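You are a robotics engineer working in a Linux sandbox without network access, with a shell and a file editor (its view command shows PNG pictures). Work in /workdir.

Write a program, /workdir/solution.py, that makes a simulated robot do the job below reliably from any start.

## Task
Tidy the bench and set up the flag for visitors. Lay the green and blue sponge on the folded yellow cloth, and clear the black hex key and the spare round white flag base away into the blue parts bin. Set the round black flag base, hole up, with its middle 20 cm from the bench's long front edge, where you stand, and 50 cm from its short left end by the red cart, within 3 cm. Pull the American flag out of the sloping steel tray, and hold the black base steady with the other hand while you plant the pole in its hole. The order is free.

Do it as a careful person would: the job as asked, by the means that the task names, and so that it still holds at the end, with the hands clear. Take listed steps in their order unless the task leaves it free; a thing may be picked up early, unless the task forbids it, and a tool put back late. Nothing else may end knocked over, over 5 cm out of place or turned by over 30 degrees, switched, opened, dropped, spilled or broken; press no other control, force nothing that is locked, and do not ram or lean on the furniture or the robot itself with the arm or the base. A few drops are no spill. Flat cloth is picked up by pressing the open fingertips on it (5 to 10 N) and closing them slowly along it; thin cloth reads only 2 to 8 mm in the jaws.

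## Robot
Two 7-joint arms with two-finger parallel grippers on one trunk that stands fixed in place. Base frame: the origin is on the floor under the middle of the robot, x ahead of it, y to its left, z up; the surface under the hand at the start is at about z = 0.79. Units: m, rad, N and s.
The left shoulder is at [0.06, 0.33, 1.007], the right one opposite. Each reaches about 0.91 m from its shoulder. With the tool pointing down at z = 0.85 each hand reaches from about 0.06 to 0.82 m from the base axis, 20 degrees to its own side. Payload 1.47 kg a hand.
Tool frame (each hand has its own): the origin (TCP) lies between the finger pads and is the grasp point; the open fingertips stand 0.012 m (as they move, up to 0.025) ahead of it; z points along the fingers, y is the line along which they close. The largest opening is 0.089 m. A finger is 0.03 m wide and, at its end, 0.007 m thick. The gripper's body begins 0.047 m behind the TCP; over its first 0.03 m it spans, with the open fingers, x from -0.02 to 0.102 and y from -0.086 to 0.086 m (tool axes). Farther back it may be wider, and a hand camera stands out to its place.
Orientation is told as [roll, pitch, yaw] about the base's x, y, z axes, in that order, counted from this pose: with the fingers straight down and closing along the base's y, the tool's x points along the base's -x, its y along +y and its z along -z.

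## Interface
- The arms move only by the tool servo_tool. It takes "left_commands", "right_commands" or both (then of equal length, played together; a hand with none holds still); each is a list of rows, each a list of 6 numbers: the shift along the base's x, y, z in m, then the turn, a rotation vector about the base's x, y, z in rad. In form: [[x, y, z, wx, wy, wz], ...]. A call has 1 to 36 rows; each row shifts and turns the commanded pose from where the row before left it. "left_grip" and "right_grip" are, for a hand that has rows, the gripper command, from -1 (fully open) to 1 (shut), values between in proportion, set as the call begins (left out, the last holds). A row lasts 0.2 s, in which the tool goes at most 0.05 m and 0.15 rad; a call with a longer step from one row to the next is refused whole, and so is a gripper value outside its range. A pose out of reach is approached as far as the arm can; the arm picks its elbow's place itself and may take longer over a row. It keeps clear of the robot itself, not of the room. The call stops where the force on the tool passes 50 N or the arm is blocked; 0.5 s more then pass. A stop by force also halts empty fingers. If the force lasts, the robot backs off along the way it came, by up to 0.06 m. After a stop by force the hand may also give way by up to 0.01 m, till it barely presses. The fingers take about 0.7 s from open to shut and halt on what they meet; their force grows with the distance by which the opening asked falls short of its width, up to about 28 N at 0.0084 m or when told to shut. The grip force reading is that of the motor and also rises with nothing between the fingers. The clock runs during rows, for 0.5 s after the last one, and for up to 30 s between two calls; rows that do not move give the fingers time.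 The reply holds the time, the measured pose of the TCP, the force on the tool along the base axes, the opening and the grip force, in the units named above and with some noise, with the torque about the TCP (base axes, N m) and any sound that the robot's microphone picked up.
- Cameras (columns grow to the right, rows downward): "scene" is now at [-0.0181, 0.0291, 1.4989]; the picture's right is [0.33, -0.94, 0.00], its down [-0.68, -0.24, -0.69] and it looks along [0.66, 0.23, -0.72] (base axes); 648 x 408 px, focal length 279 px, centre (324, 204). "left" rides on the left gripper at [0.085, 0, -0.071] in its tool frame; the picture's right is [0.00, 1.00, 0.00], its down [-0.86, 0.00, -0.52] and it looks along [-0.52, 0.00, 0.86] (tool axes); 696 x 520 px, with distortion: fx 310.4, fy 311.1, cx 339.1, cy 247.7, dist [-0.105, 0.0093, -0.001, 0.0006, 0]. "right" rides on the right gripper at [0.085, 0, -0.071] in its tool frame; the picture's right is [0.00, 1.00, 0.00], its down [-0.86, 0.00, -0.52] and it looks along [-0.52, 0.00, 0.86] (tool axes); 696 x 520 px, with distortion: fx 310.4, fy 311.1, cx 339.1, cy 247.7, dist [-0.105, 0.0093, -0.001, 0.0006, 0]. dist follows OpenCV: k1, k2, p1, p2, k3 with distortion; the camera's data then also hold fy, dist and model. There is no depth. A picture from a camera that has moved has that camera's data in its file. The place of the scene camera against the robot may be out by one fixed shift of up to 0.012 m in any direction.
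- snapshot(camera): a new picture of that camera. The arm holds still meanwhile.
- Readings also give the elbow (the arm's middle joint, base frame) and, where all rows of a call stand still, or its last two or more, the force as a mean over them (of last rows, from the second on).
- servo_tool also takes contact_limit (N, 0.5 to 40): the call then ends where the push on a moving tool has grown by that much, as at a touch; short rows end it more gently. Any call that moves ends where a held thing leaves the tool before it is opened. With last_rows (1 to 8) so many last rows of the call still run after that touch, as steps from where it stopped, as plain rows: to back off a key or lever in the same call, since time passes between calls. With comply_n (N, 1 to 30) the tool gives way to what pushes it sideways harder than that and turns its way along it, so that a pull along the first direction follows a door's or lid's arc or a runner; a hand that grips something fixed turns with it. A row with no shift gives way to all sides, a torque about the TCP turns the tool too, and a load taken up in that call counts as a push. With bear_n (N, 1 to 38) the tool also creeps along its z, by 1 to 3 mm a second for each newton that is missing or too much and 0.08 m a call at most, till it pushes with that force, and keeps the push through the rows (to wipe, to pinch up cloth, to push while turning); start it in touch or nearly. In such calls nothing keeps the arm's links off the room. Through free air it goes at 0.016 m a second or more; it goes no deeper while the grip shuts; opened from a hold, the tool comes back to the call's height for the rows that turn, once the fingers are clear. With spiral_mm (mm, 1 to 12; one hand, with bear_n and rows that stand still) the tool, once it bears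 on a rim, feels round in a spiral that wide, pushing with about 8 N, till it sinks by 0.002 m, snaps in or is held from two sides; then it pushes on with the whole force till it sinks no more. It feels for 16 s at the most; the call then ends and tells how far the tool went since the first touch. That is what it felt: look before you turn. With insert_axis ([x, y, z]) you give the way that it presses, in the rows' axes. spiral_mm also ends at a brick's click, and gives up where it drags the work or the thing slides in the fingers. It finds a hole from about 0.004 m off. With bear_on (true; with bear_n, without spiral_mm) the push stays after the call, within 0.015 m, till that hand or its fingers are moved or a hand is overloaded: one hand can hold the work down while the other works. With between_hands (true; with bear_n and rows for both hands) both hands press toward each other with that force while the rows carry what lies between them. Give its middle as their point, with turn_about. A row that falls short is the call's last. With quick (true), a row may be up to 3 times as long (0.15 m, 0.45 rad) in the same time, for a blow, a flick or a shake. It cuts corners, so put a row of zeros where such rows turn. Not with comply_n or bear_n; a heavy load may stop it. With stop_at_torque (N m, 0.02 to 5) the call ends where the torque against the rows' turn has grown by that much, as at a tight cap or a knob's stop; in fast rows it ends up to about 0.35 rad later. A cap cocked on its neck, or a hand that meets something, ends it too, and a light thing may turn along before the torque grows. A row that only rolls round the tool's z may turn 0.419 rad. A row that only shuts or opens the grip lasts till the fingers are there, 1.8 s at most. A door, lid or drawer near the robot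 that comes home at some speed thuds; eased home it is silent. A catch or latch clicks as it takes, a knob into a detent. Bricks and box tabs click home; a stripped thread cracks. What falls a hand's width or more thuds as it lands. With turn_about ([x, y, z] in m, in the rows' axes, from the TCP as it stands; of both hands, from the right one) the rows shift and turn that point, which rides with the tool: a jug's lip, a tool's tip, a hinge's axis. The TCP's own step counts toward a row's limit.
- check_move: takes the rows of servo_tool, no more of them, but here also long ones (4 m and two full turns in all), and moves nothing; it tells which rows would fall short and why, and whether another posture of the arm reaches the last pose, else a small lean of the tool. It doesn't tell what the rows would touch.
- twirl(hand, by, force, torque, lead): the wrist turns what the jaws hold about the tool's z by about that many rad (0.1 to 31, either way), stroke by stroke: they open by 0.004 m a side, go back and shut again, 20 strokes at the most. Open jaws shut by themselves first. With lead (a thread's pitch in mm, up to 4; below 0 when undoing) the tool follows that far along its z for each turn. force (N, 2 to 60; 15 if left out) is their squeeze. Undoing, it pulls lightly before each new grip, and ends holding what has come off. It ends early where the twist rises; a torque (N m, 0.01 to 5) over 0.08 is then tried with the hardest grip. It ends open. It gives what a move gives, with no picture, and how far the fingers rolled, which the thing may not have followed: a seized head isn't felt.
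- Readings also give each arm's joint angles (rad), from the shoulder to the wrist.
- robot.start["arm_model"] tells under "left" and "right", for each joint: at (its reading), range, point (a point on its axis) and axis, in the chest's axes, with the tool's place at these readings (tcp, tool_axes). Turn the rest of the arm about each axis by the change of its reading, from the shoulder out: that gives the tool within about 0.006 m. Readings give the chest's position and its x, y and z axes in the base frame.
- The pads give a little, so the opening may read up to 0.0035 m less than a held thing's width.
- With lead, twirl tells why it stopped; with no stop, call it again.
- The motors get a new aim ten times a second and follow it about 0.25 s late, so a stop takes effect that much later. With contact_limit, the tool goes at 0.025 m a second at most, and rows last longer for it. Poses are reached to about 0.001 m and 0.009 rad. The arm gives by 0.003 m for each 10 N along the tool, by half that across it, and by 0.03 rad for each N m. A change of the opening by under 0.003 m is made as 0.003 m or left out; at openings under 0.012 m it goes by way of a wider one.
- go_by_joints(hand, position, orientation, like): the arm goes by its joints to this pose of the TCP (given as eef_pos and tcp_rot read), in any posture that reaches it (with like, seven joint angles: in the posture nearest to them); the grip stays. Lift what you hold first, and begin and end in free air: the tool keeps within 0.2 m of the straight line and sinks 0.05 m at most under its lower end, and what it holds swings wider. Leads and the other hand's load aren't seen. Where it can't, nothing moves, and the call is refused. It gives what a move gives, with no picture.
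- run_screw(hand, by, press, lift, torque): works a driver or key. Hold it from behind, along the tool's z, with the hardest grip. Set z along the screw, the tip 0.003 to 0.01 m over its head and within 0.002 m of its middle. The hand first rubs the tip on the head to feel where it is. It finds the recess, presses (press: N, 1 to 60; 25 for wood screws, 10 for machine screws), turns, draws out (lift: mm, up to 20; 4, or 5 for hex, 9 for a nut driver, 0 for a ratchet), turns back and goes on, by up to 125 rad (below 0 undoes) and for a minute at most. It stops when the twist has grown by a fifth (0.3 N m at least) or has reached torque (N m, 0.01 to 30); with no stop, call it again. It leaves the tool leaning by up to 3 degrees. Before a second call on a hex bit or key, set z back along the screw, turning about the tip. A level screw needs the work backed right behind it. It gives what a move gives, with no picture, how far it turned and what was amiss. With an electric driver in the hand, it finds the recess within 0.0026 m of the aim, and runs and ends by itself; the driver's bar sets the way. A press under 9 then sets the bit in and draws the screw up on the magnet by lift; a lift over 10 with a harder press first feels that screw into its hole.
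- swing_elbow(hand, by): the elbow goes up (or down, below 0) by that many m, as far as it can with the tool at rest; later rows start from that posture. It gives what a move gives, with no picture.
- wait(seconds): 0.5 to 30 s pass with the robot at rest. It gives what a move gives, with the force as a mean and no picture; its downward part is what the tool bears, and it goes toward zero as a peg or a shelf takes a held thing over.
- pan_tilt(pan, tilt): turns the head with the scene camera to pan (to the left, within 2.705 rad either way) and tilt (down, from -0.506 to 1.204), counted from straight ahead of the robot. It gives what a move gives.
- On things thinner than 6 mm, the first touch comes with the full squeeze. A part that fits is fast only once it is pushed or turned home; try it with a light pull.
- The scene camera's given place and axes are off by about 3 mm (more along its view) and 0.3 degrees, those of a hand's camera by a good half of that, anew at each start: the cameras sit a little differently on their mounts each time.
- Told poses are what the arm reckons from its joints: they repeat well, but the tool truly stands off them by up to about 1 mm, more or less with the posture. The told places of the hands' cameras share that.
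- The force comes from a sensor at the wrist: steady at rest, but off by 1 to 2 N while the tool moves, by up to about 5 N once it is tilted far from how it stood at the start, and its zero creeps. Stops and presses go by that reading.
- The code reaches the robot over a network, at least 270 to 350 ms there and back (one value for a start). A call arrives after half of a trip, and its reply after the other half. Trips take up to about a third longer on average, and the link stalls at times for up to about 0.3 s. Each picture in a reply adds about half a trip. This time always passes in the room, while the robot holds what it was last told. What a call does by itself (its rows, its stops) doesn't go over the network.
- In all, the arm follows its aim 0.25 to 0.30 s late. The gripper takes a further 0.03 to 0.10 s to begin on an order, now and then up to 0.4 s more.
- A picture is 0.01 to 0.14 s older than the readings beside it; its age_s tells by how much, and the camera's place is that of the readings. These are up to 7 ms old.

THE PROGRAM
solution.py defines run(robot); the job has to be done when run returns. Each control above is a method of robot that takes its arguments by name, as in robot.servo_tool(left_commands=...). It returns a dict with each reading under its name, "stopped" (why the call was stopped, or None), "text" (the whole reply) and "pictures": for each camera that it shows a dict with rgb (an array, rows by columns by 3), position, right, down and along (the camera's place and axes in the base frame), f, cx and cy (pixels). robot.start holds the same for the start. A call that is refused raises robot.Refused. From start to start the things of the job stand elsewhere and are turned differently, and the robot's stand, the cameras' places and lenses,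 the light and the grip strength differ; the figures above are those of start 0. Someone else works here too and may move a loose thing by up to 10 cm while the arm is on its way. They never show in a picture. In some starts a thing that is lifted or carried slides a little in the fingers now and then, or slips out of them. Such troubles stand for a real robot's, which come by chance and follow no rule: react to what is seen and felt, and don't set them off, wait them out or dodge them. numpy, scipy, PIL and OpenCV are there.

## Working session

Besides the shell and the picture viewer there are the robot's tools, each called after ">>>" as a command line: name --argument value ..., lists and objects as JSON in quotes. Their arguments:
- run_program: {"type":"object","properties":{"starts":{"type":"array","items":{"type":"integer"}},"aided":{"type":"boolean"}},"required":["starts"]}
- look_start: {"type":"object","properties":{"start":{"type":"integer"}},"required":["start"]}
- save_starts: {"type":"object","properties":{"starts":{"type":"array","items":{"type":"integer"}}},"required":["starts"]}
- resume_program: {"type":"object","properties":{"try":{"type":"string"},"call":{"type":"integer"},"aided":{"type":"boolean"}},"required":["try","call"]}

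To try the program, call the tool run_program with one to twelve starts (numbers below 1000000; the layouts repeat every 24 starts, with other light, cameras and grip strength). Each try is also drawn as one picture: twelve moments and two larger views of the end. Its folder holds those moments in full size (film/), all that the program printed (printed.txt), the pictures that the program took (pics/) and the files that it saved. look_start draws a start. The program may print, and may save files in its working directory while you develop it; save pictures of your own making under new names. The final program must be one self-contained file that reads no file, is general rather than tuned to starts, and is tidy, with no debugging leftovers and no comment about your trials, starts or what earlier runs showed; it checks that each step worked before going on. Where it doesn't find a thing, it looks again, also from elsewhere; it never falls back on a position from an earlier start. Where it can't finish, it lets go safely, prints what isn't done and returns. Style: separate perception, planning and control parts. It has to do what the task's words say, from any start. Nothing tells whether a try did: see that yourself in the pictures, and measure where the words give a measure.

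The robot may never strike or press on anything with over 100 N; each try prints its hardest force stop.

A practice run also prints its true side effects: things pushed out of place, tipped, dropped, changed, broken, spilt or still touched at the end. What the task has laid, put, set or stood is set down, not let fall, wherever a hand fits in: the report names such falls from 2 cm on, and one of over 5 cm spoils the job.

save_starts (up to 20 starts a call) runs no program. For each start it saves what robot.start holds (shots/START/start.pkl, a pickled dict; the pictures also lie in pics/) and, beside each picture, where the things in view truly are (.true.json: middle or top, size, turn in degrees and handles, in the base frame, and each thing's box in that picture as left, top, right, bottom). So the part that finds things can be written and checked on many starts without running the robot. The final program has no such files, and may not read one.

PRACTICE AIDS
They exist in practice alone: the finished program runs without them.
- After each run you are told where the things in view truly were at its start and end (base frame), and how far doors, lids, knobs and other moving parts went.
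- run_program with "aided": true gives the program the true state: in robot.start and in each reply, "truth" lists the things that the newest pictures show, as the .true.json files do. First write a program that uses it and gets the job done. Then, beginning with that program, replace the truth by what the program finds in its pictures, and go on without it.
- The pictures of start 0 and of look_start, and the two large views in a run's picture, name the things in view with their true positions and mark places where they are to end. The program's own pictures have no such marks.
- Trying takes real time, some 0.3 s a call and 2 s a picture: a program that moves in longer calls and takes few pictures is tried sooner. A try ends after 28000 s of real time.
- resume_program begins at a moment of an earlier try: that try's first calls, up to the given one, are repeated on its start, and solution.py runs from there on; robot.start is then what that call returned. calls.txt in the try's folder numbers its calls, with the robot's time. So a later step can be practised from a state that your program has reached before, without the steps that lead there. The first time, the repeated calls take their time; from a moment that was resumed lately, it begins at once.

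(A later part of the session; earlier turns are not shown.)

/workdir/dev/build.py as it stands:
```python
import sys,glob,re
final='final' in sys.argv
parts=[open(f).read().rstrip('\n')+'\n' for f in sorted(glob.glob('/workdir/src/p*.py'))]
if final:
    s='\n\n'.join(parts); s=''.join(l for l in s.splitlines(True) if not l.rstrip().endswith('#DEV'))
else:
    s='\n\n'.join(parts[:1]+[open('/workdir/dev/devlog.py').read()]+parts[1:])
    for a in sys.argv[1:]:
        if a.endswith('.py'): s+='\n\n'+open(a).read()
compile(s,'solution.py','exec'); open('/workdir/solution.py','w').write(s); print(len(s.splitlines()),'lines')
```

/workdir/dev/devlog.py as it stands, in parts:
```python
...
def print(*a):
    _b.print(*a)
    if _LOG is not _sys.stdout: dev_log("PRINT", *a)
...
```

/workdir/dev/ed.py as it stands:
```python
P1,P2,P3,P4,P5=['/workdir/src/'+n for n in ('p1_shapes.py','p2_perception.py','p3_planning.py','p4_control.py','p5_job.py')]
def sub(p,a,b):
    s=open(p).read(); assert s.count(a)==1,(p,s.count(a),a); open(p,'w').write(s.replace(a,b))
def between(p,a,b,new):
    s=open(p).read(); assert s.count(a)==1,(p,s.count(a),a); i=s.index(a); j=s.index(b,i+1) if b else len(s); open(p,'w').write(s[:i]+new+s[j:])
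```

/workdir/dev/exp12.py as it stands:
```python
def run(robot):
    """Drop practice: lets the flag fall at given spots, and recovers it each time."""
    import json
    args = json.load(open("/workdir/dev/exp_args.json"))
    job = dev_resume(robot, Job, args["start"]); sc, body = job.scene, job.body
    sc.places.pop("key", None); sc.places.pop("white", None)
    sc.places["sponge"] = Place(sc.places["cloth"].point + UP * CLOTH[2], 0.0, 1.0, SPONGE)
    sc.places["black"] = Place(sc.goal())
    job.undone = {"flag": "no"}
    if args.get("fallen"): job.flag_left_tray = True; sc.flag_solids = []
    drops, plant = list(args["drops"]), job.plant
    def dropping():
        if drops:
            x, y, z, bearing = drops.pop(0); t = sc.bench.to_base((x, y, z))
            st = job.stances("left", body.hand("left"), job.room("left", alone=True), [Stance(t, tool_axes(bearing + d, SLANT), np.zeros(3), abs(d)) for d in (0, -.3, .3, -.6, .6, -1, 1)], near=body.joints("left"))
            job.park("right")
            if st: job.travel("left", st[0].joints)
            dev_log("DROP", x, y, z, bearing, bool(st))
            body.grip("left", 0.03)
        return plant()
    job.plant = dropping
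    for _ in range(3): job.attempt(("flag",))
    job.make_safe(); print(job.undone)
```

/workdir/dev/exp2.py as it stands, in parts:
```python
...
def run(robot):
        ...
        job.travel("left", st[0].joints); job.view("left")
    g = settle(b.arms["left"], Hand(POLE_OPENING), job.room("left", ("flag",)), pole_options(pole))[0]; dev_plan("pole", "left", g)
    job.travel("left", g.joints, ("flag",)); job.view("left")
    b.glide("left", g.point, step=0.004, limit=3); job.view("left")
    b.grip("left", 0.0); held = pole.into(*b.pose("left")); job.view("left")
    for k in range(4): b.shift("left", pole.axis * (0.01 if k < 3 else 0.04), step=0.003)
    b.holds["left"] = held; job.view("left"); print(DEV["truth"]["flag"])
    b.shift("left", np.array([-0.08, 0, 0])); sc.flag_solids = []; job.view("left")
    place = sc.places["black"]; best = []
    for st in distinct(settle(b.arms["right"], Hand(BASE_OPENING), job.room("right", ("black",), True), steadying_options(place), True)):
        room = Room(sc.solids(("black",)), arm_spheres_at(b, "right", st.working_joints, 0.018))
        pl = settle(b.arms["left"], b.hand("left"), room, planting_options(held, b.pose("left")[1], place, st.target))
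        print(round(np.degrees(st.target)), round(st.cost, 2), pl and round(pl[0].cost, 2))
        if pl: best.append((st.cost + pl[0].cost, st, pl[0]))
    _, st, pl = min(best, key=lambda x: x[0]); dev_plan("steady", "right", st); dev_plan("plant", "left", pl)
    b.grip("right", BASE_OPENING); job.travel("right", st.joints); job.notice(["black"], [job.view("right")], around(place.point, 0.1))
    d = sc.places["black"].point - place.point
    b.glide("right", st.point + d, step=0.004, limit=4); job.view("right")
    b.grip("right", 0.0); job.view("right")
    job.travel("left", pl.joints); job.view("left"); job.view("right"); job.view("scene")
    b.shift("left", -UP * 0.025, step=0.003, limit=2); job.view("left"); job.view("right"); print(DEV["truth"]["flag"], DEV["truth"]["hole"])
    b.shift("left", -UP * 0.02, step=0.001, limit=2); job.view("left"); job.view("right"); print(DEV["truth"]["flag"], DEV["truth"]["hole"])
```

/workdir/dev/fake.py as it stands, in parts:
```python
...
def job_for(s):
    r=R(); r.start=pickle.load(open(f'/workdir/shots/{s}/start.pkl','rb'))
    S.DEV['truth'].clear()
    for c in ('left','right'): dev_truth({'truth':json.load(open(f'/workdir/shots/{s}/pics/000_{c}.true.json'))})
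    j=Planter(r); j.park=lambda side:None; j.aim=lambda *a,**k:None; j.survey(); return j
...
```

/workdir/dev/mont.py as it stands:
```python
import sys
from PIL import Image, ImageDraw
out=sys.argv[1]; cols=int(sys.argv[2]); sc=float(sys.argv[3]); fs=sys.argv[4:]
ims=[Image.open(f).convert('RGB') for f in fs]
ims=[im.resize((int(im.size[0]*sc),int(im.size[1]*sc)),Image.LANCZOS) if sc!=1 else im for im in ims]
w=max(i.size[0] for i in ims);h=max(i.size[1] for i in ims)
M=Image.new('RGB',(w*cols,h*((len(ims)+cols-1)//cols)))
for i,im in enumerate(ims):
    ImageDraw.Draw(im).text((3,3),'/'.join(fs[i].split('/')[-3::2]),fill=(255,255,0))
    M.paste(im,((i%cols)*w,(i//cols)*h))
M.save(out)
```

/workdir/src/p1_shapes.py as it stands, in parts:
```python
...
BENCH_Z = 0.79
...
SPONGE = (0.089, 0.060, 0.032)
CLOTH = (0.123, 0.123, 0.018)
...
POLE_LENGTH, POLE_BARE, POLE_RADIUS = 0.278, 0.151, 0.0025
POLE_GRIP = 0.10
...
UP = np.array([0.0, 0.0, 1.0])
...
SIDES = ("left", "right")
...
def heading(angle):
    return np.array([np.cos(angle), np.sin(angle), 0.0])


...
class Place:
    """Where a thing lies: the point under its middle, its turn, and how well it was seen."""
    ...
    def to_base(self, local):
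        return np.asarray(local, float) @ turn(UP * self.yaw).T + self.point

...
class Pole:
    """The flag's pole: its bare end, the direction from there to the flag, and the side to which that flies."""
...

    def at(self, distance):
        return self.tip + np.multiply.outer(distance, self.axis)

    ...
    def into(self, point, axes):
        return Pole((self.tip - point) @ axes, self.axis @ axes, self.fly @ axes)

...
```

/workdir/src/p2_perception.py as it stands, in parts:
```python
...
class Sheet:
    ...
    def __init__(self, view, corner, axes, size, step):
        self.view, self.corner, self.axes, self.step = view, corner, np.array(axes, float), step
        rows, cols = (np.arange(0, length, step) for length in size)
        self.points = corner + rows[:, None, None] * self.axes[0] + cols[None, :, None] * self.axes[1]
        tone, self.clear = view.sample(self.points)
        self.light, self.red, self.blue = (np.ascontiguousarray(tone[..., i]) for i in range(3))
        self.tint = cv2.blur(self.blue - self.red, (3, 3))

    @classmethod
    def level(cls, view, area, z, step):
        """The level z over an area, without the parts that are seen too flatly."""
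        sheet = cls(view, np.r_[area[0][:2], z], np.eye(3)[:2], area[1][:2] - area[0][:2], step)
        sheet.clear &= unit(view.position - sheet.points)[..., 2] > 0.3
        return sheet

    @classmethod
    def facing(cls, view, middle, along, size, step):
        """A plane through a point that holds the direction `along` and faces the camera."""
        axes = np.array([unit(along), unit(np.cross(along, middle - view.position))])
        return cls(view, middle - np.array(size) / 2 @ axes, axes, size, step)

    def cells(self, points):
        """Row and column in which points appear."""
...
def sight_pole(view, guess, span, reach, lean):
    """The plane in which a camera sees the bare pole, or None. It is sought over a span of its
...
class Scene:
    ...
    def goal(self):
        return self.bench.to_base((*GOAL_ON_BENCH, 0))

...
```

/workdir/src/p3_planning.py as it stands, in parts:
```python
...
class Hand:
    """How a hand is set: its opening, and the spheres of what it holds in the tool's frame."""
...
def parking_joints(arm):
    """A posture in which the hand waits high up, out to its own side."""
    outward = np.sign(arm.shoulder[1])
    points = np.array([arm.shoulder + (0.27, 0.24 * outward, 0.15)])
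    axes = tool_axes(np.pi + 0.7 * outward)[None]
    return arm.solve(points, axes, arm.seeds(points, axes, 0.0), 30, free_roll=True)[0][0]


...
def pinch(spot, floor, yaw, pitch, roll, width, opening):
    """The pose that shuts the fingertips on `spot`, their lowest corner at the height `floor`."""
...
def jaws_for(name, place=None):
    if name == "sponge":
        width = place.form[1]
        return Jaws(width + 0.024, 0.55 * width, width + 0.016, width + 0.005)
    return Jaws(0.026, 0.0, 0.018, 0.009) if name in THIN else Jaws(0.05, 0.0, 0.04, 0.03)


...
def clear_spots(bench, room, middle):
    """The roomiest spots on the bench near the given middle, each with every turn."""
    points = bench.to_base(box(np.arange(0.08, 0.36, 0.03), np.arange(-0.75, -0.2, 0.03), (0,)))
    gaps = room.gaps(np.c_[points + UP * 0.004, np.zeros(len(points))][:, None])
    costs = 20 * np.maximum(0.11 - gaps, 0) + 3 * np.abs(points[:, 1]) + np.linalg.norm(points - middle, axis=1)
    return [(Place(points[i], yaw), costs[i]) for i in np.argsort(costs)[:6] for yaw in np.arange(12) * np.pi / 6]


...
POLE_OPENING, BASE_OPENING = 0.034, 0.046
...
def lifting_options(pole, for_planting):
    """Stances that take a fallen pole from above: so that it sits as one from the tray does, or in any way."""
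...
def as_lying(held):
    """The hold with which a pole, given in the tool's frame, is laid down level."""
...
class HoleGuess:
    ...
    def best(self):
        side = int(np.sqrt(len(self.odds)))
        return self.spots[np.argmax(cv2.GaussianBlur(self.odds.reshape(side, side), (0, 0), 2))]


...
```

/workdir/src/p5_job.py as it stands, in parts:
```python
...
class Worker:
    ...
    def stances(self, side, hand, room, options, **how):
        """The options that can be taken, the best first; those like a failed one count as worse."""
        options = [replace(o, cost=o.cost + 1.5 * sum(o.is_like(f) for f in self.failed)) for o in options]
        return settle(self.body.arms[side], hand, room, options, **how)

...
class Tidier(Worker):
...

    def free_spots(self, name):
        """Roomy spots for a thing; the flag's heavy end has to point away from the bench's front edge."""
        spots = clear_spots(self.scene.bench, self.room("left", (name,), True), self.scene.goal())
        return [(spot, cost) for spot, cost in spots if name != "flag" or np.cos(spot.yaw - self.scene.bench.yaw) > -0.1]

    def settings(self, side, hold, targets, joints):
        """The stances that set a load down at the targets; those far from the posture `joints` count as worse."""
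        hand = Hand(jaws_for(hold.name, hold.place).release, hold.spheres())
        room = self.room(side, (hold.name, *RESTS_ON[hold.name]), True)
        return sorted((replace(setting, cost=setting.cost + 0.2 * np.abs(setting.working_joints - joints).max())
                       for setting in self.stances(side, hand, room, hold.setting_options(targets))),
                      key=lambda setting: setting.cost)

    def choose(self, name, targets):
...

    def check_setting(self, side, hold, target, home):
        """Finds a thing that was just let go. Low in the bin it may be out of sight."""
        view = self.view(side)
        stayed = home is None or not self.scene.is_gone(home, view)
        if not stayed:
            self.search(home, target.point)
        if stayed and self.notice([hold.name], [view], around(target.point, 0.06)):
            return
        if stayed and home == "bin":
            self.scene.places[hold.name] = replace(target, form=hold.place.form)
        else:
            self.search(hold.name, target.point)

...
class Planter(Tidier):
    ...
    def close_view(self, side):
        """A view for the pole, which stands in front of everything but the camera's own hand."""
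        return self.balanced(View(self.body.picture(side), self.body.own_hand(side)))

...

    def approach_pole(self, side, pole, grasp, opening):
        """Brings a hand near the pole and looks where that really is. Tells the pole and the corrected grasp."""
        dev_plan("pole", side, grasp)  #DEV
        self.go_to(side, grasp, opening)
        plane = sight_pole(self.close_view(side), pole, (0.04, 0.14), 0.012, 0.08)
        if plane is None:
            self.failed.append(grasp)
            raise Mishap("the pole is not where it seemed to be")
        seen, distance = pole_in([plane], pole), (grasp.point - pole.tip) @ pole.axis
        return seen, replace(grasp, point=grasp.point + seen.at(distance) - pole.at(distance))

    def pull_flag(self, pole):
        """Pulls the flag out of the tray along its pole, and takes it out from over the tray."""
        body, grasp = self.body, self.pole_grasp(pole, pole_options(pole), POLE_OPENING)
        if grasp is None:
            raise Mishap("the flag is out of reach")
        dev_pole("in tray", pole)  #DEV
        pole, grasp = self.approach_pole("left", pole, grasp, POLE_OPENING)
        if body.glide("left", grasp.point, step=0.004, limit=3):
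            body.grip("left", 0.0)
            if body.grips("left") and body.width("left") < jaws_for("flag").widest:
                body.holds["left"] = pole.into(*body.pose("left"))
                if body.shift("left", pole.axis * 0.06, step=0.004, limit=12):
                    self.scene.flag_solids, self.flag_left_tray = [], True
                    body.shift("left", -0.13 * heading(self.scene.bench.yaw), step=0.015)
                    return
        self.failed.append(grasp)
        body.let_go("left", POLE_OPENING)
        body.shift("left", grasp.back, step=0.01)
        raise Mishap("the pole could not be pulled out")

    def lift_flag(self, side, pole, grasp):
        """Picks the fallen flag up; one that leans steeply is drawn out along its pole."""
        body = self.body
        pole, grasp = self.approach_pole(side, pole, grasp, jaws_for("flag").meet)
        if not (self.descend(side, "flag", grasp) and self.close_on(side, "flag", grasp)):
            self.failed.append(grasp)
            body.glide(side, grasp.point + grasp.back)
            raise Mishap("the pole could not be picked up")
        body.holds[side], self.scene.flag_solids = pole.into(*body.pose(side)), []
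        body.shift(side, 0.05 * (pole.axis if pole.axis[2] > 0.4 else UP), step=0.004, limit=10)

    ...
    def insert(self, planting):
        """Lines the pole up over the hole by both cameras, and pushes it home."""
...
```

```bash
cd /workdir; cat dev/lg.sh; cat dev/show.py; bash dev/lg.sh 036 170 | grep -v "^.*call\b" | head -150
```

```text
#!/bin/bash
# short log of a run folder (default: newest)
d=${1:-$(ls -d /workdir/runs/* | tail -1)}; [ -d "$d" ] || d=$(ls -d /workdir/runs/$1* | tail -1)
grep -vE "^\[ *[0-9]+\] +(servo|go_by|snap|wait)|^\[  0\] seen|route" $d/log.txt | sed -E 's/ x \[[^]]*\] back \[[^]]*\]//' | cut -c1-${2:-190}
# montage of a run's pictures by call number: show.py RUN scale cols n1 n2 ...
import sys,glob,re,subprocess
run=glob.glob(f'/workdir/runs/{int(sys.argv[1]):03d}_*')
run=[r for r in run if len(run)==1 or r.endswith('start'+sys.argv[2])][0]; args=sys.argv[3:] if len(glob.glob(f'/workdir/runs/{int(sys.argv[1]):03d}_*'))>1 else sys.argv[2:]
states=sorted(glob.glob(f'{run}/state_*.pkl')); pics=[p for p in sorted(glob.glob(f'{run}/pics/*.png'),key=lambda p:int(p.split('/')[-1].split('_')[0])) if not p.split('/')[-1].startswith('000')]
pics=pics[len(pics)-len(states):]; m={int(re.findall(r'(\d+)\.pkl',s)[0]):p for s,p in zip(states,pics)}
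fs=[m[int(n)] for n in args[2:]]; print(fs)
subprocess.run(['python3','/workdir/dev/mont.py','/tmp/m.png',args[1],args[0]]+fs)
[  3] pole line rival 0.012 0.0591 0.51 seen 0.115 off -0.0154 slope -0.005
[  5] pole line rival 0.011 0.0676 0.59 seen 0.115 off -0.0099 slope -0.005
[  5] pole in tray [0.7775 0.1498 0.9472] [-0.0011  0.2539  0.9672] centre [0.7774 0.1851 1.0816] truth ([0.778, 0.182, 1.081], 15) [0.511, -0.071, 0.797]
[  5] PLAN pole left  cost 0.79 [0.7695 0.175  1.0515] z [ 0.72  0.02 -0.7 ] q [ 0.19  0.16  0.08  1.85 -0.56  0.41 -2.08]
[  8] pole line rival 0.0 0.0587 0.59 seen 0.1 off -0.0001 slope -0.001
[ 13] DROP 0.2 -0.5 0.2 0.0 True
[ 14] PRINT With the flag: the left hand lost what it held.
[ 18] stripes [0.] right [ 0.6204 -0.0822  0.82  ]
[ 18] fallen fit 1 0.0 [13]
[ 21] stripes [-0.9] left [ 0.6087 -0.0572  0.82  ]
[ 21] fallen fit 2 1.94 [13, 12]
[ 21] pole fallen [ 0.4772 -0.0164  0.7901] [ 0.9325 -0.3611  0.0047] centre [ 0.6068 -0.0665  0.7907] truth ([0.607, -0.068, 0.793], 90) [0.511, -0.071, 0.797]
[ 24] stripes [0.9] right [ 0.6129 -0.0794  0.82  ]
[ 24] fallen fit 3 2.97 [13, 12, 20]
[ 24] pole fallen [ 0.4771 -0.0163  0.7901] [ 0.9325 -0.3611  0.0047] centre [ 0.6067 -0.0665  0.7907] truth ([0.607, -0.068, 0.793], 90) [0.511, -0.071, 0.797]
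[ 24] PLAN pole right  cost 0.03 [ 0.599  -0.0635  0.8197] z [-0.35  0.13 -0.93] q [0.35 0.77 0.01 1.02 0.24 1.64 0.71]
[ 27] pole line rival 0.0 0.0163 0.16 seen 0.1 off -0.0009 slope -0.011
[ 27] PRINT With the flag: the pole is not where it seemed to be.
[ 29] stripes [0.] right [ 0.6204 -0.0823  0.82  ]
[ 29] fallen fit 1 0.0 [8]
[ 32] stripes [-0.9] left [ 0.6085 -0.0571  0.82  ]
[ 32] fallen fit 2 1.77 [8, 15]
[ 32] pole fallen [ 0.4772 -0.0163  0.7905] [ 0.932  -0.3623  0.004 ] centre [ 0.6067 -0.0666  0.7911] truth ([0.607, -0.068, 0.793], 90) [0.511, -0.071, 0.797]
[ 35] stripes [0.9] right [ 0.6127 -0.0795  0.82  ]
[ 35] fallen fit 3 2.81 [8, 15, 20]
[ 35] pole fallen [ 0.477  -0.0163  0.7903] [ 0.932  -0.3623  0.0041] centre [ 0.6066 -0.0667  0.7908] truth ([0.607, -0.068, 0.793], 90) [0.511, -0.071, 0.797]
[ 35] PLAN pole right  cost 0.07 [ 0.5973 -0.0631  0.8197] z [ 0.35 -0.14 -0.93] q [ 0.6   0.31 -0.06  1.84 -0.41  0.79 -1.96]
[ 38] pole line rival 0.0 0.0124 0.16 seen 0.077 off 0.0008 slope 0.006
[ 38] PRINT With the flag: the pole is not where it seemed to be.
[ 40] stripes [0.] right [ 0.6033 -0.0629  0.82  ]
[ 40] fallen fit 1 0.0 [10]
[ 42] stripes [-0.9] right [ 0.6145 -0.0662  0.82  ]
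[ 42] fallen fit 2 0.61 [10, 16]
[ 42] pole fallen [ 0.7391 -0.1174  0.7782] [-0.7281  0.2812  0.6252] centre [ 0.6379 -0.0783  0.8651] truth ([0.607, -0.068, 0.793], 90) [0.511, -0.071, 0.797]
[ 44] stripes [0.9] right [ 0.613  -0.0795  0.82  ]
[ 44] fallen fit 3 2.58 [10, 16, 20]
[ 44] pole fallen [ 0.4762 -0.0162  0.7905] [ 0.9333 -0.3591 -0.0014] centre [ 0.6059 -0.0661  0.7903] truth ([0.607, -0.068, 0.793], 90) [0.511, -0.071, 0.797]
[ 44] PLAN pole right  cost 0.26 [ 0.5967 -0.0626  0.8197] z [ 0.35 -0.13 -0.93] q [ 0.6   0.31 -0.06  1.84 -0.4   0.79  1.17]
[ 47] pole line rival 0.0 0.0196 0.2 seen 0.1 off -0.0004 slope 0.012
[ 47] PRINT With the flag: the pole is not where it seemed to be.
[ 49] stripes [0.] right [ 0.6152 -0.083   0.82  ]
[ 49] fallen fit 1 0.0 [14]
[ 52] stripes [-0.9] left [ 0.6082 -0.0574  0.82  ]
[ 52] fallen fit 2 1.86 [14, 11]
[ 52] pole fallen [ 0.4774 -0.0165  0.79  ] [ 0.9318 -0.363   0.0059] centre [ 0.6069 -0.067   0.7909] truth ([0.607, -0.068, 0.793], 90) [0.511, -0.071, 0.797]
[ 55] stripes [0.9] right [ 0.6131 -0.0797  0.82  ]
[ 55] fallen fit 3 2.9 [14, 11, 20]
[ 55] pole fallen [ 0.4773 -0.0165  0.79  ] [ 0.9318 -0.363   0.0059] centre [ 0.6069 -0.067   0.7909] truth ([0.607, -0.068, 0.793], 90) [0.511, -0.071, 0.797]
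[ 55] PLAN pole right  cost 0.26 [ 0.5992 -0.064   0.8197] z [-0.34  0.13 -0.93] q [ 0.35  0.77  0.01  1.02  0.24  1.63 -2.43]
[ 58] pole line rival 0.0 0.0225 0.22 seen 0.1 off 0.0004 slope 0.007
[ 64] PLAN flag low right  cost 0.43 [ 0.6451 -0.0128  0.8212] z [-0.19  0.32 -0.93] q [ 0.34  0.8   0.06  0.98  0.34  1.43 -1.78]
[ 65] arrived at [ 0.36  0.85  0.02  1.11  0.38  1.26 -1.85]
[ 68] set down at 0.0004
[ 73] stripes [0.] right [ 0.6334 -0.0119  0.82  ]
[ 73] fallen fit 1 0.0 [8]
[ 76] stripes [-0.9] left [ 0.6414 -0.0085  0.82  ]
[ 76] fallen fit 2 2.14 [8, 10]
[ 76] pole fallen [ 0.4627 -0.0025  0.7899] [ 0.9193 -0.3934 -0.0058] centre [ 0.5904 -0.0572  0.789 ] truth ([0.59, -0.057, 0.793], 90) [0.511, -0.071, 0.797]
[ 79] stripes [0.9] right [ 0.6387 -0.0232  0.82  ]
[ 79] fallen fit 3 3.64 [8, 10, 20]
[ 79] pole fallen [ 0.4625 -0.0025  0.7897] [ 0.9205 -0.3908  0.0006] centre [ 0.5905 -0.0568  0.7898] truth ([0.59, -0.057, 0.793], 90) [0.511, -0.071, 0.797]
[ 79] PLAN pole right  cost 0.36 [ 0.5814 -0.053   0.8197] z [ 0.35 -0.15 -0.93] q [ 0.63  0.29 -0.05  1.86 -0.42  0.82 -1.9 ]
[ 82] pole line rival 0.0056 0.0388 0.51 seen 0.077 off 0.0006 slope -0.011
[ 88] PLAN flag low right  cost 0.38 [ 0.6846 -0.0304  0.8213] z [ 0.33 -0.19 -0.92] q [ 0.6   0.66 -0.07  1.26 -0.34  1.05 -1.95]
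[ 89] arrived at [ 0.55  0.74 -0.01  1.35 -0.43  0.9  -1.86]
[ 92] set down at -0.0026
[ 97] stripes [0.] right [0.746  0.0142 0.82  ]
[ 97] fallen fit 1 0.0 [5]
[101] stripes [-0.9] left [0.7631 0.0161 0.82  ]
[101] fallen fit 2 2.06 [5, 6]
[101] pole fallen [0.5754 0.0339 0.7907] [ 0.8689 -0.495   0.0031] centre [ 0.6962 -0.0349  0.7911] truth ([0.695, -0.036, 0.793], 90) [0.511, -0.071, 0.797]
[104] stripes [0.9] right [ 0.7547 -0.0069  0.82  ]
[104] fallen fit 3 3.6 [5, 6, 4]
[104] pole fallen [0.5763 0.0337 0.7899] [ 0.8694 -0.4941  0.0001] centre [ 0.6971 -0.0349  0.7899] truth ([0.695, -0.036, 0.793], 90) [0.511, -0.071, 0.797]
[104] PLAN pole right  cost 0.07 [ 0.6885 -0.0301  0.8197] z [ 0.33 -0.19 -0.93] q [ 0.59  0.69 -0.08  1.26 -0.33  1.03 -1.94]
[107] pole line rival 0.0069 0.0379 0.49 seen 0.077 off -0.0006 slope 0.011
[113] PLAN flag low right  cost 0.29 [ 0.6843 -0.0307  0.821 ] z [ 0.33 -0.19 -0.93] q [ 0.59  0.66 -0.07  1.26 -0.34  1.05 -1.92]
[114] arrived at [ 0.56  0.73 -0.04  1.37 -0.4   0.88 -1.84]
[117] set down at -0.0026
[122] stripes [0.] right [0.7504 0.0105 0.82  ]
[122] fallen fit 1 0.0 [6]
[125] stripes [-0.9] left [0.764  0.0206 0.82  ]
[125] fallen fit 2 2.09 [6, 5]
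[125] pole fallen [0.5759 0.0377 0.7904] [ 0.8558 -0.5173  0.0092] centre [ 0.6949 -0.0342  0.7917] truth ([0.695, -0.036, 0.793], 90) [0.511, -0.071, 0.797]
[128] stripes [0.9] right [ 0.7608 -0.0089  0.82  ]
[128] fallen fit 3 3.59 [6, 5, 6]
[128] pole fallen [0.576  0.0377 0.7904] [ 0.8558 -0.5173  0.0092] centre [ 0.6949 -0.0342  0.7917] truth ([0.695, -0.036, 0.793], 90) [0.511, -0.071, 0.797]
[128] PLAN pole right  cost 0.07 [ 0.6863 -0.029   0.8197] z [ 0.33 -0.2  -0.92] q [ 0.6   0.69 -0.08  1.26 -0.35  1.04 -1.9 ]
[131] pole line rival 0.0047 0.0383 0.5 seen 0.077 off -0.0001 slope 0.011
[137] PLAN flag low right  cost 0.29 [ 0.6845 -0.0303  0.8189] z [ 0.32 -0.19 -0.93] q [ 0.59  0.67 -0.07  1.26 -0.33  1.05 -1.92]
[138] arrived at [ 0.55  0.74 -0.02  1.35 -0.41  0.91 -1.84]
[141] set down at -0.0004
[146] stripes [0.] right [0.7527 0.0105 0.82  ]
[146] fallen fit 1 0.0 [5]
[149] stripes [-0.9] left [0.7652 0.0214 0.82  ]
[149] fallen fit 2 2.29 [5, 5]
[149] pole fallen [0.5773 0.0379 0.7912] [ 0.8548 -0.5189  0.0023] centre [ 0.6961 -0.0342  0.7915] truth ([0.696, -0.035, 0.793], 90) [0.511, -0.071, 0.797]
[152] stripes [0.9] right [ 0.7622 -0.0088  0.82  ]
[152] fallen fit 3 3.8 [5, 5, 8]
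[152] pole fallen [0.5774 0.0379 0.7912] [ 0.8548 -0.5189  0.0023] centre [ 0.6962 -0.0342  0.7915] truth ([0.696, -0.035, 0.793], 90) [0.511, -0.071, 0.797]
[152] PLAN pole right  cost 0.07 [ 0.6877 -0.0291  0.8197] z [ 0.32 -0.2  -0.93] q [ 0.59  0.7  -0.08  1.24 -0.34  1.05 -1.91]
[155] pole line rival 0.0034 0.0384 0.5 seen 0.077 off 0.0003 slope -0.001
[161] PLAN flag low right  cost 0.29 [ 0.6845 -0.031   0.8191] z [ 0.32 -0.19 -0.93] q [ 0.59  0.67 -0.07  1.26 -0.33  1.05 -1.94]
[162] arrived at [ 0.57  0.74 -0.05  1.35 -0.39  0.9  -1.87]
[165] set down at -0.001
[170] stripes [0.] right [0.7512 0.0106 0.82  ]
[170] fallen fit 1 0.0 [6]
[174] stripes [-0.9] left [0.7635 0.0216 0.82  ]
[174] fallen fit 2 2.14 [6, 6]
[174] pole fallen [0.5758 0.0354 0.7896] [ 0.8637 -0.5035  0.0205] centre [ 0.6959 -0.0346  0.7924] truth ([0.695, -0.036, 0.793], 90) [0.511, -0.071, 0.797]
[177] stripes [0.9] right [ 0.761  -0.0079  0.82  ]
[177] fallen fit 3 3.62 [6, 6, 4]
[177] pole fallen [0.5752 0.0362 0.7902] [ 0.8599 -0.5104  0.0061] centre [ 0.6947 -0.0348  0.7911] truth ([0.695, -0.036, 0.793], 90) [0.511, -0.071, 0.797]
[177] PLAN pole right  cost 0.07 [ 0.6861 -0.0297  0.8197] z [ 0.33 -0.19 -0.92] q [ 0.6   0.68 -0.08  1.26 -0.34  1.03 -1.91]
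[180] pole line rival 0.0041 0.0373 0.49 seen 0.077 off 0.0004 slope 0.007
[186] PLAN flag low right  cost 0.29 [ 0.6846 -0.0307  0.8198] z [ 0.33 -0.19 -0.93] q [ 0.59  0.67 -0.07  1.26 -0.34  1.05 -1.93]
[187] arrived at [ 0.55  0.74 -0.02  1.36 -0.42  0.89 -1.84]
[190] set down at -0.0015
[197] stripes [0.] right [ 0.7667 -0.0083  0.82  ]
[197] fallen fit 1 0.0 [2]
[200] stripes [-0.9] left [0.7653 0.0198 0.82  ]
[200] fallen fit 2 2.62 [2, 7]
[200] pole fallen [0.5764 0.0356 0.7901] [ 0.8595 -0.511   0.0068] centre [ 0.6959 -0.0354  0.7911] truth ([0.696, -0.036, 0.793], 90) [0.511, -0.071, 0.797]
[200] PLAN pole right  cost 0.07 [ 0.6873 -0.0303  0.8197] z [ 0.33 -0.19 -0.92] q [ 0.59  0.69 -0.08  1.26 -0.34  1.03 -1.91]
[205] pole line rival 0.0049 0.0377 0.5 seen 0.076 off -0.0003 slope 0.001
[211] PLAN flag low right  cost 0.29 [ 0.6841 -0.032   0.8197] z [ 0.32 -0.19 -0.93] q [ 0.59  0.66 -0.07  1.27 -0.34  1.04 -1.94]
[212] arrived at [ 0.56  0.73 -0.04  1.36 -0.4   0.89 -1.86]
[215] set down at -0.0013
[220] stripes [0.] right [0.7514 0.0093 0.82  ]
[220] fallen fit 1 0.0 [5]
[224] stripes [-0.9] left [0.7645 0.021  0.82  ]
[224] fallen fit 2 2.31 [5, 6]
[224] pole fallen [0.575  0.0344 0.7897] [ 0.8659 -0.4999  0.0153] centre [ 0.6953 -0.0351  0.7919] truth ([0.695, -0.037, 0.793], 90) [0.511, -0.071, 0.797]
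[224] PLAN pole right  cost 0.07 [ 0.6865 -0.03    0.8198] z [ 0.34 -0.19 -0.92] q [ 0.6   0.68 -0.08  1.28 -0.35  1.02 -1.92]
[229] pole line rival 0.0037 0.0375 0.5 seen 0.075 off 0.0005 slope -0.009
[235] PLAN flag low right  cost 0.29 [ 0.6847 -0.0311  0.8191] z [ 0.33 -0.19 -0.93] q [ 0.59  0.67 -0.07  1.26 -0.34  1.05 -1.95]
[236] arrived at [ 0.56  0.74 -0.04  1.36 -0.4   0.89 -1.86]
[239] set down at -0.0007
[244] stripes [0.] right [0.7507 0.0116 0.82  ]
[244] fallen fit 1 0.0 [9]
[247] stripes [-0.9] left [0.7644 0.0227 0.82  ]
[247] fallen fit 2 2.15 [9, 7]
[247] pole fallen [0.5761 0.0343 0.7899] [ 0.865  -0.5017  0.0068] centre [ 0.6963 -0.0354  0.7909] truth ([0.695, -0.036, 0.793], 90) [0.511, -0.071, 0.797]
[250] stripes [0.9] right [ 0.7616 -0.0074  0.82  ]
[250] fallen fit 3 3.62 [9, 7, 5]
[250] pole fallen [0.5757 0.0346 0.7899] [ 0.865  -0.5017  0.0068] centre [ 0.6959 -0.0352  0.7909] truth ([0.695, -0.036, 0.793], 90) [0.511, -0.071, 0.797]
[250] PLAN pole right  cost 0.07 [ 0.6872 -0.0301  0.8197] z [ 0.33 -0.19 -0.92] q [ 0.59  0.68 -0.08  1.26 -0.34  1.03 -1.92]
[253] pole line rival 0.0033 0.037 0.49 seen 0.076 off 0.0003 slope 0.001
[259] PLAN flag low right  cost 0.29 [ 0.6847 -0.0312  0.82  ] z [ 0.32 -0.19 -0.93] q [ 0.59  0.67 -0.07  1.26 -0.33  1.05 -1.94]
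[260] arrived at [ 0.55  0.74 -0.02  1.36 -0.4   0.89 -1.86]
```

```bash
cd /workdir; python3 dev/show.py 36 1 2 27 38 47 82
```

```text
['/workdir/runs/036_start8/pics/157_right.png', '/workdir/runs/036_start8/pics/169_right.png', '/workdir/runs/036_start8/pics/180_right.png', '/workdir/runs/036_start8/pics/219_right.png']
```

View /tmp/m.png

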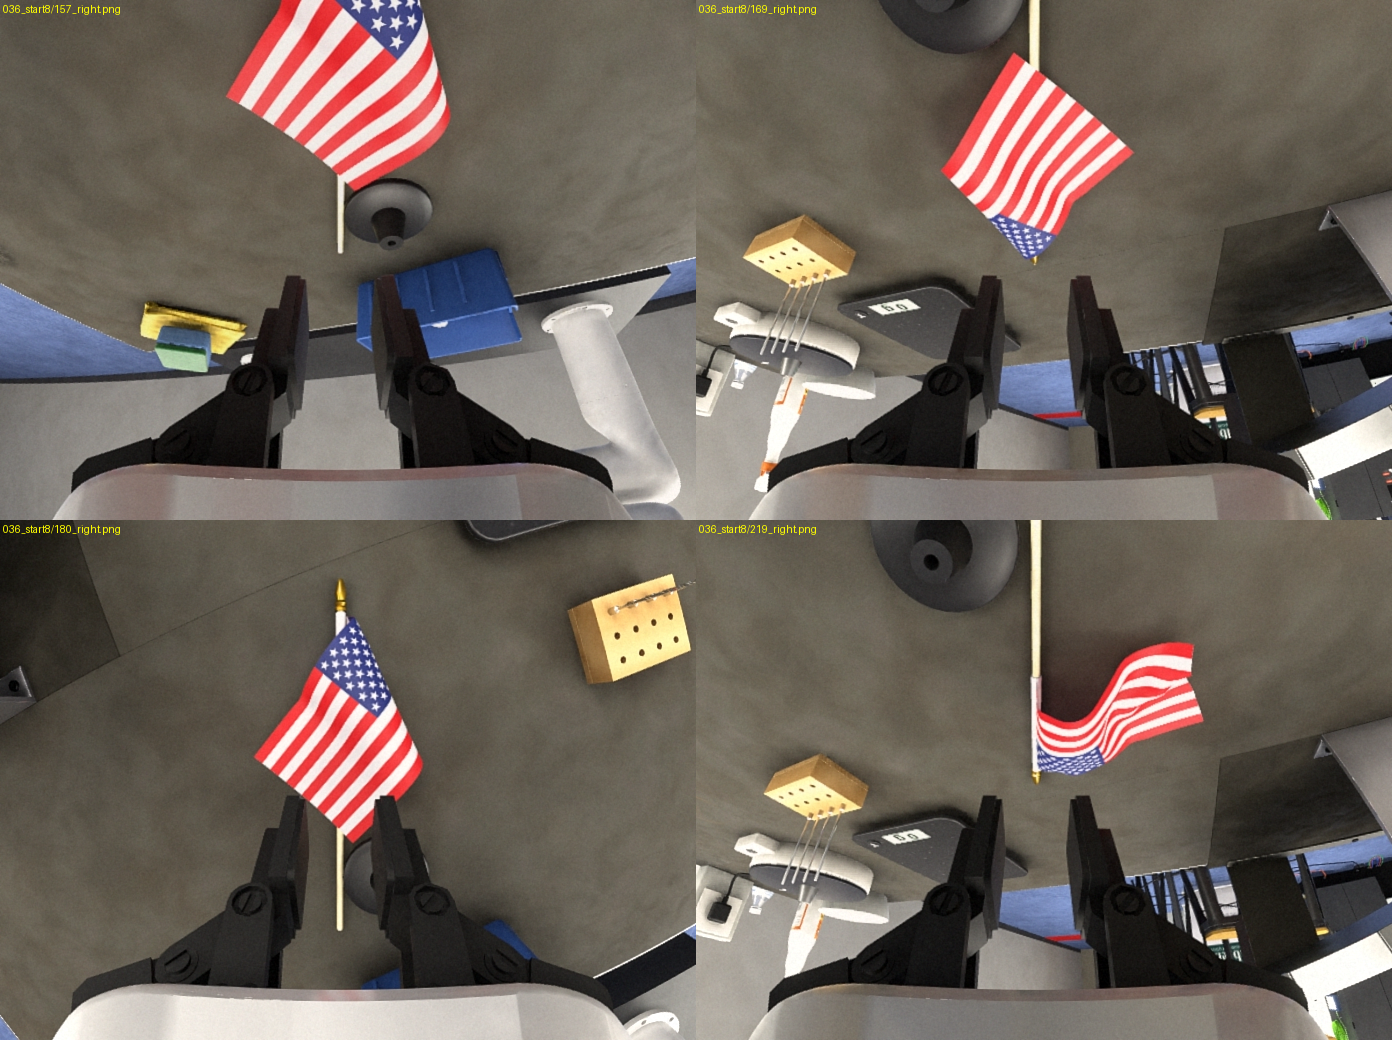

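```bash
cd /workdir; cp -r src /tmp/src_bak_e; cat > /tmp/e.py <<'EOF'
import sys; sys.path.insert(0,'/workdir/dev')
from ed import *
sub(P5,'''        """Roomy spots for a thing; the flag's heavy end has to point away from the bench's front edge."""
        spots = clear_spots(self.scene.bench, self.room("left", (name,), True), self.scene.goal())
        return [(spot, cost) for spot, cost in spots if name != "flag" or np.cos(spot.yaw - self.scene.bench.yaw) > -0.1]
''','''        return clear_spots(self.scene.bench, self.room("left", (name,), True), self.scene.goal())
''')
sub(P5,'''    def check_setting(self, side, hold, target, home):
        if hold.name != "flag":''','''    def free_spots(self, name):
        """The flag is laid with its heavy end away from the bench's front edge, best where the left hand gets it."""
        if name != "flag":
            return super().free_spots(name)
        hand, room, spots = Hand(jaws_for("flag").meet), self.room("left", ("flag",), True), []
        for spot, cost in super().free_spots(name):
            if np.cos(spot.yaw - self.scene.bench.yaw) > -0.1:
                grasps = self.stances("left", hand, room, lifting_options(Pole.lying(spot), for_planting=True))
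                spots.append((spot, cost + (grasps[0].cost if grasps else 10)))
        return spots

    def check_setting(self, side, hold, target, home):
        if hold.name != "flag":''')
sub(P1,'''    def at(self, distance):
        return self.tip''','''    @classmethod
    def lying(cls, place):
        """The pole level, with the spot at which it is gripped over a place."""
        return cls(place.to_base((-POLE_GRIP, 0, POLE_RADIUS)), heading(place.yaw), heading(place.yaw + np.pi / 2))

    def at(self, distance):
        return self.tip''')
sub(P3,'for i in np.argsort(costs)[:6] for yaw','for i in np.argsort(costs)[:10] for yaw')
sub(P5,'''    def approach_pole(self, side, pole, grasp, opening):
        """Brings a hand near the pole and looks where that really is. Tells the pole and the corrected grasp."""''','''    def approach_pole(self, side, pole, grasp, opening, span):
        """Brings a hand near the pole and looks at a span of it. Tells where the pole is, and the corrected grasp."""''')
sub(P5,'sight_pole(self.close_view(side), pole, (0.04, 0.14), 0.012, 0.08)','sight_pole(self.close_view(side), pole, span, 0.012, 0.08)')
sub(P5,'self.approach_pole("left", pole, grasp, POLE_OPENING)','self.approach_pole("left", pole, grasp, POLE_OPENING, (0.04, 0.14))')
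sub(P5,'self.approach_pole(side, pole, grasp, jaws_for("flag").meet)','self.approach_pole(side, pole, grasp, jaws_for("flag").meet, (0.005, 0.12))')
EOF
python3 /tmp/e.py; sed -i 's/for _ in range(3): job.attempt(("flag",))/for _ in range(args.get("rounds", 2)): job.attempt(("flag",))/' dev/exp12.py; python3 dev/build.py dev/exp12.py
cat > /tmp/t.py <<'EOF'
import sys; sys.path.insert(0,'/workdir/dev')
from fake import *
for s in range(12):
    j=job_for(s); sc=j.scene
    sc.places.pop("key", None); sc.places.pop("white", None); sc.flag_solids=[]
    if 'cloth' in sc.places: sc.places["sponge"] = Place(sc.places["cloth"].point + UP * CLOTH[2], 0.0, 1.0, SPONGE)
    sc.places["black"] = Place(sc.goal())
    t=time.time(); spots=j.free_spots('flag'); t=time.time()-t
    print('RES',s,f'{t:.1f}s',len(spots),sum(c<10 for _,c in spots),[(sp.point[:2].round(2).tolist(),int(np.degrees(sp.yaw)),round(c,1)) for sp,c in sorted(spots,key=lambda x:x[1])[:4]])
    for side in SIDES:
      for pitch,flip in ((22,0),(22,np.pi)):
        pole=Pole.lying(Place(sc.goal()+(0.1,0,0),0.0)); pt,ax=pinch(pole.at(0.13),BENCH_Z+.001,flip,np.radians(pitch),0,0.005,0.026)
        hold=as_lying(pole.into(pt,ax)); st=j.settings(side,hold,spots,parking_joints(j.body.arms[side]))
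        print('RES    ',side,flip>0,[(x.target.point[:2].round(2).tolist(),int(np.degrees(x.target.yaw)),round(x.cost,1)) for x in st[:1]])
EOF
python3 /tmp/t.py 2>&1 | grep -E "RES|Error|Trace|line"
```

```text
2560 lines
RES 0 3.2s 70 40 [([0.66, -0.01], 90, np.float64(0.6)), ([0.66, 0.02], 90, np.float64(0.7)), ([0.66, 0.05], 90, np.float64(0.8)), ([0.66, 0.08], 90, np.float64(0.9))]
RES     left False [([0.66, 0.08], 90, np.float64(1.2))]
RES     left True [([0.66, -0.01], 90, np.float64(1.1))]
RES     right False [([0.66, -0.01], 90, np.float64(1.1))]
RES     right True [([0.42, -0.1], 29, np.float64(1.2))]
RES 1 4.0s 70 41 [([0.66, 0.01], 90, np.float64(0.7)), ([0.66, -0.02], 90, np.float64(0.7)), ([0.42, 0.04], 29, np.float64(0.7)), ([0.63, 0.01], 90, np.float64(0.7))]
RES     left False [([0.63, 0.04], 90, np.float64(1.1))]
RES     left True [([0.42, 0.04], 29, np.float64(1.0))]
RES     right False [([0.66, -0.02], 90, np.float64(1.1))]
RES     right True [([0.42, 0.04], 29, np.float64(1.0))]
RES 2 6.4s 70 65 [([0.38, 0.01], 59, np.float64(0.7)), ([0.35, 0.01], 59, np.float64(0.7)), ([0.29, 0.01], 29, np.float64(0.8)), ([0.38, -0.02], 59, np.float64(0.8))]
RES     left False [([0.38, -0.02], 90, np.float64(1.2))]
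RES     left True [([0.38, 0.01], 59, np.float64(1.0))]
RES     right False [([0.38, -0.02], 90, np.float64(1.2))]
RES     right True [([0.38, 0.01], 59, np.float64(1.1))]
RES 3 3.9s 70 41 [([0.66, -0.02], 90, np.float64(0.7)), ([0.66, 0.01], 90, np.float64(0.7)), ([0.42, 0.05], 29, np.float64(0.7)), ([0.63, 0.01], 90, np.float64(0.7))]
RES     left False [([0.63, 0.04], 90, np.float64(1.1))]
RES     left True [([0.42, 0.05], 29, np.float64(1.0))]
RES     right False [([0.66, -0.02], 90, np.float64(1.1))]
RES     right True [([0.42, 0.05], 29, np.float64(1.0))]
RES 4 3.9s 70 69 [([0.53, -0.01], 29, np.float64(0.7)), ([0.5, -0.01], 29, np.float64(0.7)), ([0.53, 0.02], 270, np.float64(0.7)), ([0.53, -0.01], 59, np.float64(0.7))]
RES     left False [([0.53, -0.01], 59, np.float64(1.0))]
RES     left True [([0.53, -0.01], 29, np.float64(0.9))]
RES     right False [([0.53, 0.02], 270, np.float64(1.0))]
RES     right True [([0.47, -0.01], 29, np.float64(1.0))]
RES 5 5.8s 70 68 [([0.43, -0.01], 29, np.float64(0.6)), ([0.4, -0.01], 0, np.float64(0.6)), ([0.4, -0.01], 29, np.float64(0.7)), ([0.46, -0.01], 59, np.float64(0.7))]
RES     left False [([0.46, -0.01], 59, np.float64(1.0))]
RES     left True [([0.46, 0.02], 29, np.float64(0.9))]
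RES     right False [([0.46, -0.01], 270, np.float64(1.0))]
RES     right True [([0.43, -0.01], 29, np.float64(0.9))]
RES 6 4.7s 70 47 [([0.66, 0.05], 90, np.float64(0.8)), ([0.66, 0.08], 90, np.float64(0.9)), ([0.42, -0.1], 29, np.float64(0.9)), ([0.39, -0.1], 0, np.float64(0.9))]
RES     left False [([0.66, 0.08], 90, np.float64(1.2))]
RES     left True [([0.66, 0.05], 90, np.float64(1.2))]
RES     right False [([0.66, 0.05], 90, np.float64(1.2))]
RES     right True [([0.42, -0.1], 29, np.float64(1.2))]
RES 7 2.5s 70 28 [([0.66, 0.06], 90, np.float64(0.8)), ([0.66, 0.03], 90, np.float64(0.9)), ([0.66, 0.09], 90, np.float64(0.9)), ([0.66, 0.12], 90, np.float64(1.0))]
RES     left False [([0.66, 0.09], 90, np.float64(1.2))]
RES     left True [([0.66, 0.06], 90, np.float64(1.2))]
RES     right False [([0.66, 0.03], 90, np.float64(1.3))]
RES     right True [([0.51, -0.15], 59, np.float64(1.4))]
RES 8 2.9s 70 36 [([0.66, -0.02], 90, np.float64(0.7)), ([0.66, 0.01], 90, np.float64(0.7)), ([0.63, 0.01], 90, np.float64(0.7)), ([0.66, -0.05], 90, np.float64(0.8))]
RES     left False [([0.63, 0.04], 90, np.float64(1.1))]
RES     left True [([0.66, 0.01], 90, np.float64(1.1))]
RES     right False [([0.66, -0.02], 90, np.float64(1.1))]
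RES     right True [([0.57, 0.07], 300, np.float64(1.3))]
RES 9 4.0s 70 48 [([0.61, 0.01], 90, np.float64(0.6)), ([0.61, 0.04], 90, np.float64(0.7)), ([0.61, -0.02], 90, np.float64(0.7)), ([0.61, -0.05], 90, np.float64(0.8))]
RES     left False [([0.61, 0.01], 90, np.float64(1.0))]
RES     left True [([0.61, 0.01], 90, np.float64(1.0))]
RES     right False [([0.61, 0.01], 90, np.float64(1.1))]
RES     right True [([0.34, 0.07], 29, np.float64(1.1))]
RES 10 2.0s 70 8 [([0.73, 0.01], 90, np.float64(0.7)), ([0.73, 0.04], 90, np.float64(0.7)), ([0.7, 0.04], 90, np.float64(0.8)), ([0.7, 0.07], 90, np.float64(0.8))]
RES     left False [([0.7, 0.04], 270, np.float64(10.8))]
RES     left True [([0.7, 0.04], 90, np.float64(1.2))]
RES     right False [([0.7, 0.04], 0, np.float64(11.2))]
RES     right True [([0.7, 0.04], 270, np.float64(11.1))]
RES 11 3.8s 70 54 [([0.61, 0.01], 90, np.float64(0.6)), ([0.61, -0.02], 90, np.float64(0.7)), ([0.61, 0.04], 90, np.float64(0.7)), ([0.61, 0.07], 90, np.float64(0.8))]
RES     left False [([0.61, 0.01], 90, np.float64(0.9))]
RES     left True [([0.61, 0.01], 90, np.float64(1.0))]
RES     right False [([0.61, 0.01], 90, np.float64(1.1))]
RES     right True [([0.58, 0.07], 270, np.float64(1.3))]
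```

```bash
cd /workdir; cat > /tmp/e.py <<'EOF'
import sys; sys.path.insert(0,'/workdir/dev')
from ed import *
sub(P3,'''    return [(Place(points[i], yaw), costs[i]) for i in np.argsort(costs)[:10] for yaw in np.arange(12) * np.pi / 6]
''','''    best = []
    for i in np.argsort(costs):
        if len(best) < 10 and all(np.linalg.norm(points[i] - points[k]) > 0.04 for k in best):
            best.append(i)
    return [(Place(points[i], yaw), costs[i]) for i in best for yaw in np.arange(12) * np.pi / 6]
''')
EOF
python3 /tmp/e.py; python3 dev/build.py dev/exp12.py; python3 /tmp/t.py 2>&1 | grep -E "RES|Error|Trace|line" | sed 's/np.float64//g'
```

```text
2564 lines
RES 0 2.9s 70 42 [([0.66, -0.01], 90, (0.6)), ([0.66, 0.05], 90, (0.8)), ([0.42, -0.1], 29, (0.9)), ([0.66, 0.11], 90, (1.0))]
RES     left False [([0.66, 0.11], 90, (1.2))]
RES     left True [([0.66, -0.01], 90, (1.1))]
RES     right False [([0.66, -0.01], 90, (1.1))]
RES     right True [([0.42, -0.1], 29, (1.2))]
RES 1 4.2s 70 53 [([0.66, 0.01], 90, (0.7)), ([0.42, 0.04], 29, (0.7)), ([0.42, 0.04], 59, (0.7)), ([0.66, -0.05], 90, (0.8))]
RES     left False [([0.63, 0.04], 90, (1.1))]
RES     left True [([0.42, 0.04], 29, (1.0))]
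RES     right False [([0.66, 0.01], 90, (1.1))]
RES     right True [([0.42, 0.04], 29, (1.0))]
RES 2 4.4s 70 66 [([0.38, 0.01], 59, (0.7)), ([0.38, 0.01], 90, (0.8)), ([0.32, 0.01], 59, (0.8)), ([0.35, -0.02], 59, (0.8))]
RES     left False [([0.32, 0.07], 29, (1.2))]
RES     left True [([0.38, 0.01], 59, (1.0))]
RES     right False [([0.35, -0.02], 330, (1.2))]
RES     right True [([0.38, 0.01], 59, (1.1))]
RES 3 4.3s 70 47 [([0.66, -0.02], 90, (0.7)), ([0.42, 0.05], 29, (0.7)), ([0.63, 0.01], 90, (0.7)), ([0.42, 0.05], 59, (0.7))]
RES     left False [([0.42, 0.05], 90, (1.1))]
RES     left True [([0.42, 0.05], 29, (1.0))]
RES     right False [([0.66, -0.02], 90, (1.1))]
RES     right True [([0.42, 0.05], 29, (1.0))]
RES 4 3.6s 70 63 [([0.53, -0.01], 29, (0.7)), ([0.53, -0.01], 59, (0.7)), ([0.47, -0.01], 270, (0.7)), ([0.5, 0.02], 270, (0.7))]
RES     left False [([0.53, -0.01], 59, (1.0))]
RES     left True [([0.53, -0.01], 29, (0.9))]
RES     right False [([0.47, -0.01], 270, (1.0))]
RES     right True [([0.47, -0.01], 29, (1.0))]
RES 5 4.4s 70 68 [([0.4, -0.01], 0, (0.6)), ([0.4, -0.01], 29, (0.7)), ([0.46, -0.01], 59, (0.7)), ([0.4, -0.01], 59, (0.7))]
RES     left False [([0.46, -0.01], 59, (1.0))]
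RES     left True [([0.46, -0.01], 59, (0.9))]
RES     right False [([0.46, -0.01], 270, (1.0))]
RES     right True [([0.4, -0.01], 29, (1.0))]
RES 6 4.1s 70 43 [([0.66, 0.05], 90, (0.8)), ([0.42, -0.1], 29, (0.9)), ([0.66, 0.11], 90, (1.0)), ([0.42, -0.1], 0, (1.0))]
RES     left False [([0.66, 0.11], 90, (1.2))]
RES     left True [([0.66, 0.05], 90, (1.2))]
RES     right False [([0.66, 0.05], 90, (1.2))]
RES     right True [([0.42, -0.1], 29, (1.2))]
RES 7 3.0s 70 36 [([0.66, 0.06], 90, (0.8)), ([0.66, 0.12], 90, (1.0)), ([0.63, -0.03], 90, (1.0)), ([0.63, 0.15], 270, (1.1))]
RES     left False [([0.66, 0.12], 90, (1.3))]
RES     left True [([0.66, 0.06], 90, (1.2))]
RES     right False [([0.66, 0.06], 90, (1.5))]
RES     right True [([0.51, -0.15], 59, (1.4))]
RES 8 3.9s 70 41 [([0.66, -0.02], 90, (0.7)), ([0.63, 0.01], 90, (0.7)), ([0.54, 0.07], 270, (0.8)), ([0.6, 0.04], 90, (0.8))]
RES     left False [([0.6, 0.04], 90, (1.1))]
RES     left True [([0.54, 0.07], 59, (1.1))]
RES     right False [([0.66, -0.02], 90, (1.1))]
RES     right True [([0.51, 0.1], 300, (1.3))]
RES 9 4.2s 70 55 [([0.61, 0.01], 90, (0.6)), ([0.61, -0.05], 90, (0.8)), ([0.34, 0.07], 29, (0.8)), ([0.34, 0.07], 59, (0.8))]
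RES     left False [([0.61, 0.01], 90, (1.0))]
RES     left True [([0.61, 0.01], 90, (1.0))]
RES     right False [([0.61, 0.01], 90, (1.1))]
RES     right True [([0.34, 0.07], 29, (1.1))]
RES 10 2.4s 70 22 [([0.73, 0.04], 90, (0.7)), ([0.7, 0.07], 90, (0.8)), ([0.73, 0.1], 90, (1.0)), ([0.61, 0.13], 59, (1.0))]
RES     left False [([0.61, 0.13], 90, (1.3))]
RES     left True [([0.7, 0.07], 90, (1.2))]
RES     right False [([0.61, 0.13], 90, (1.6))]
RES     right True [([0.55, 0.13], 300, (1.6))]
RES 11 4.1s 70 55 [([0.61, 0.01], 90, (0.6)), ([0.61, 0.07], 90, (0.8)), ([0.58, 0.1], 270, (0.9)), ([0.58, 0.1], 90, (0.9))]
RES     left False [([0.61, 0.01], 90, (0.9))]
RES     left True [([0.61, 0.01], 90, (1.0))]
RES     right False [([0.61, 0.01], 90, (1.1))]
RES     right True [([0.58, 0.1], 270, (1.3))]
```

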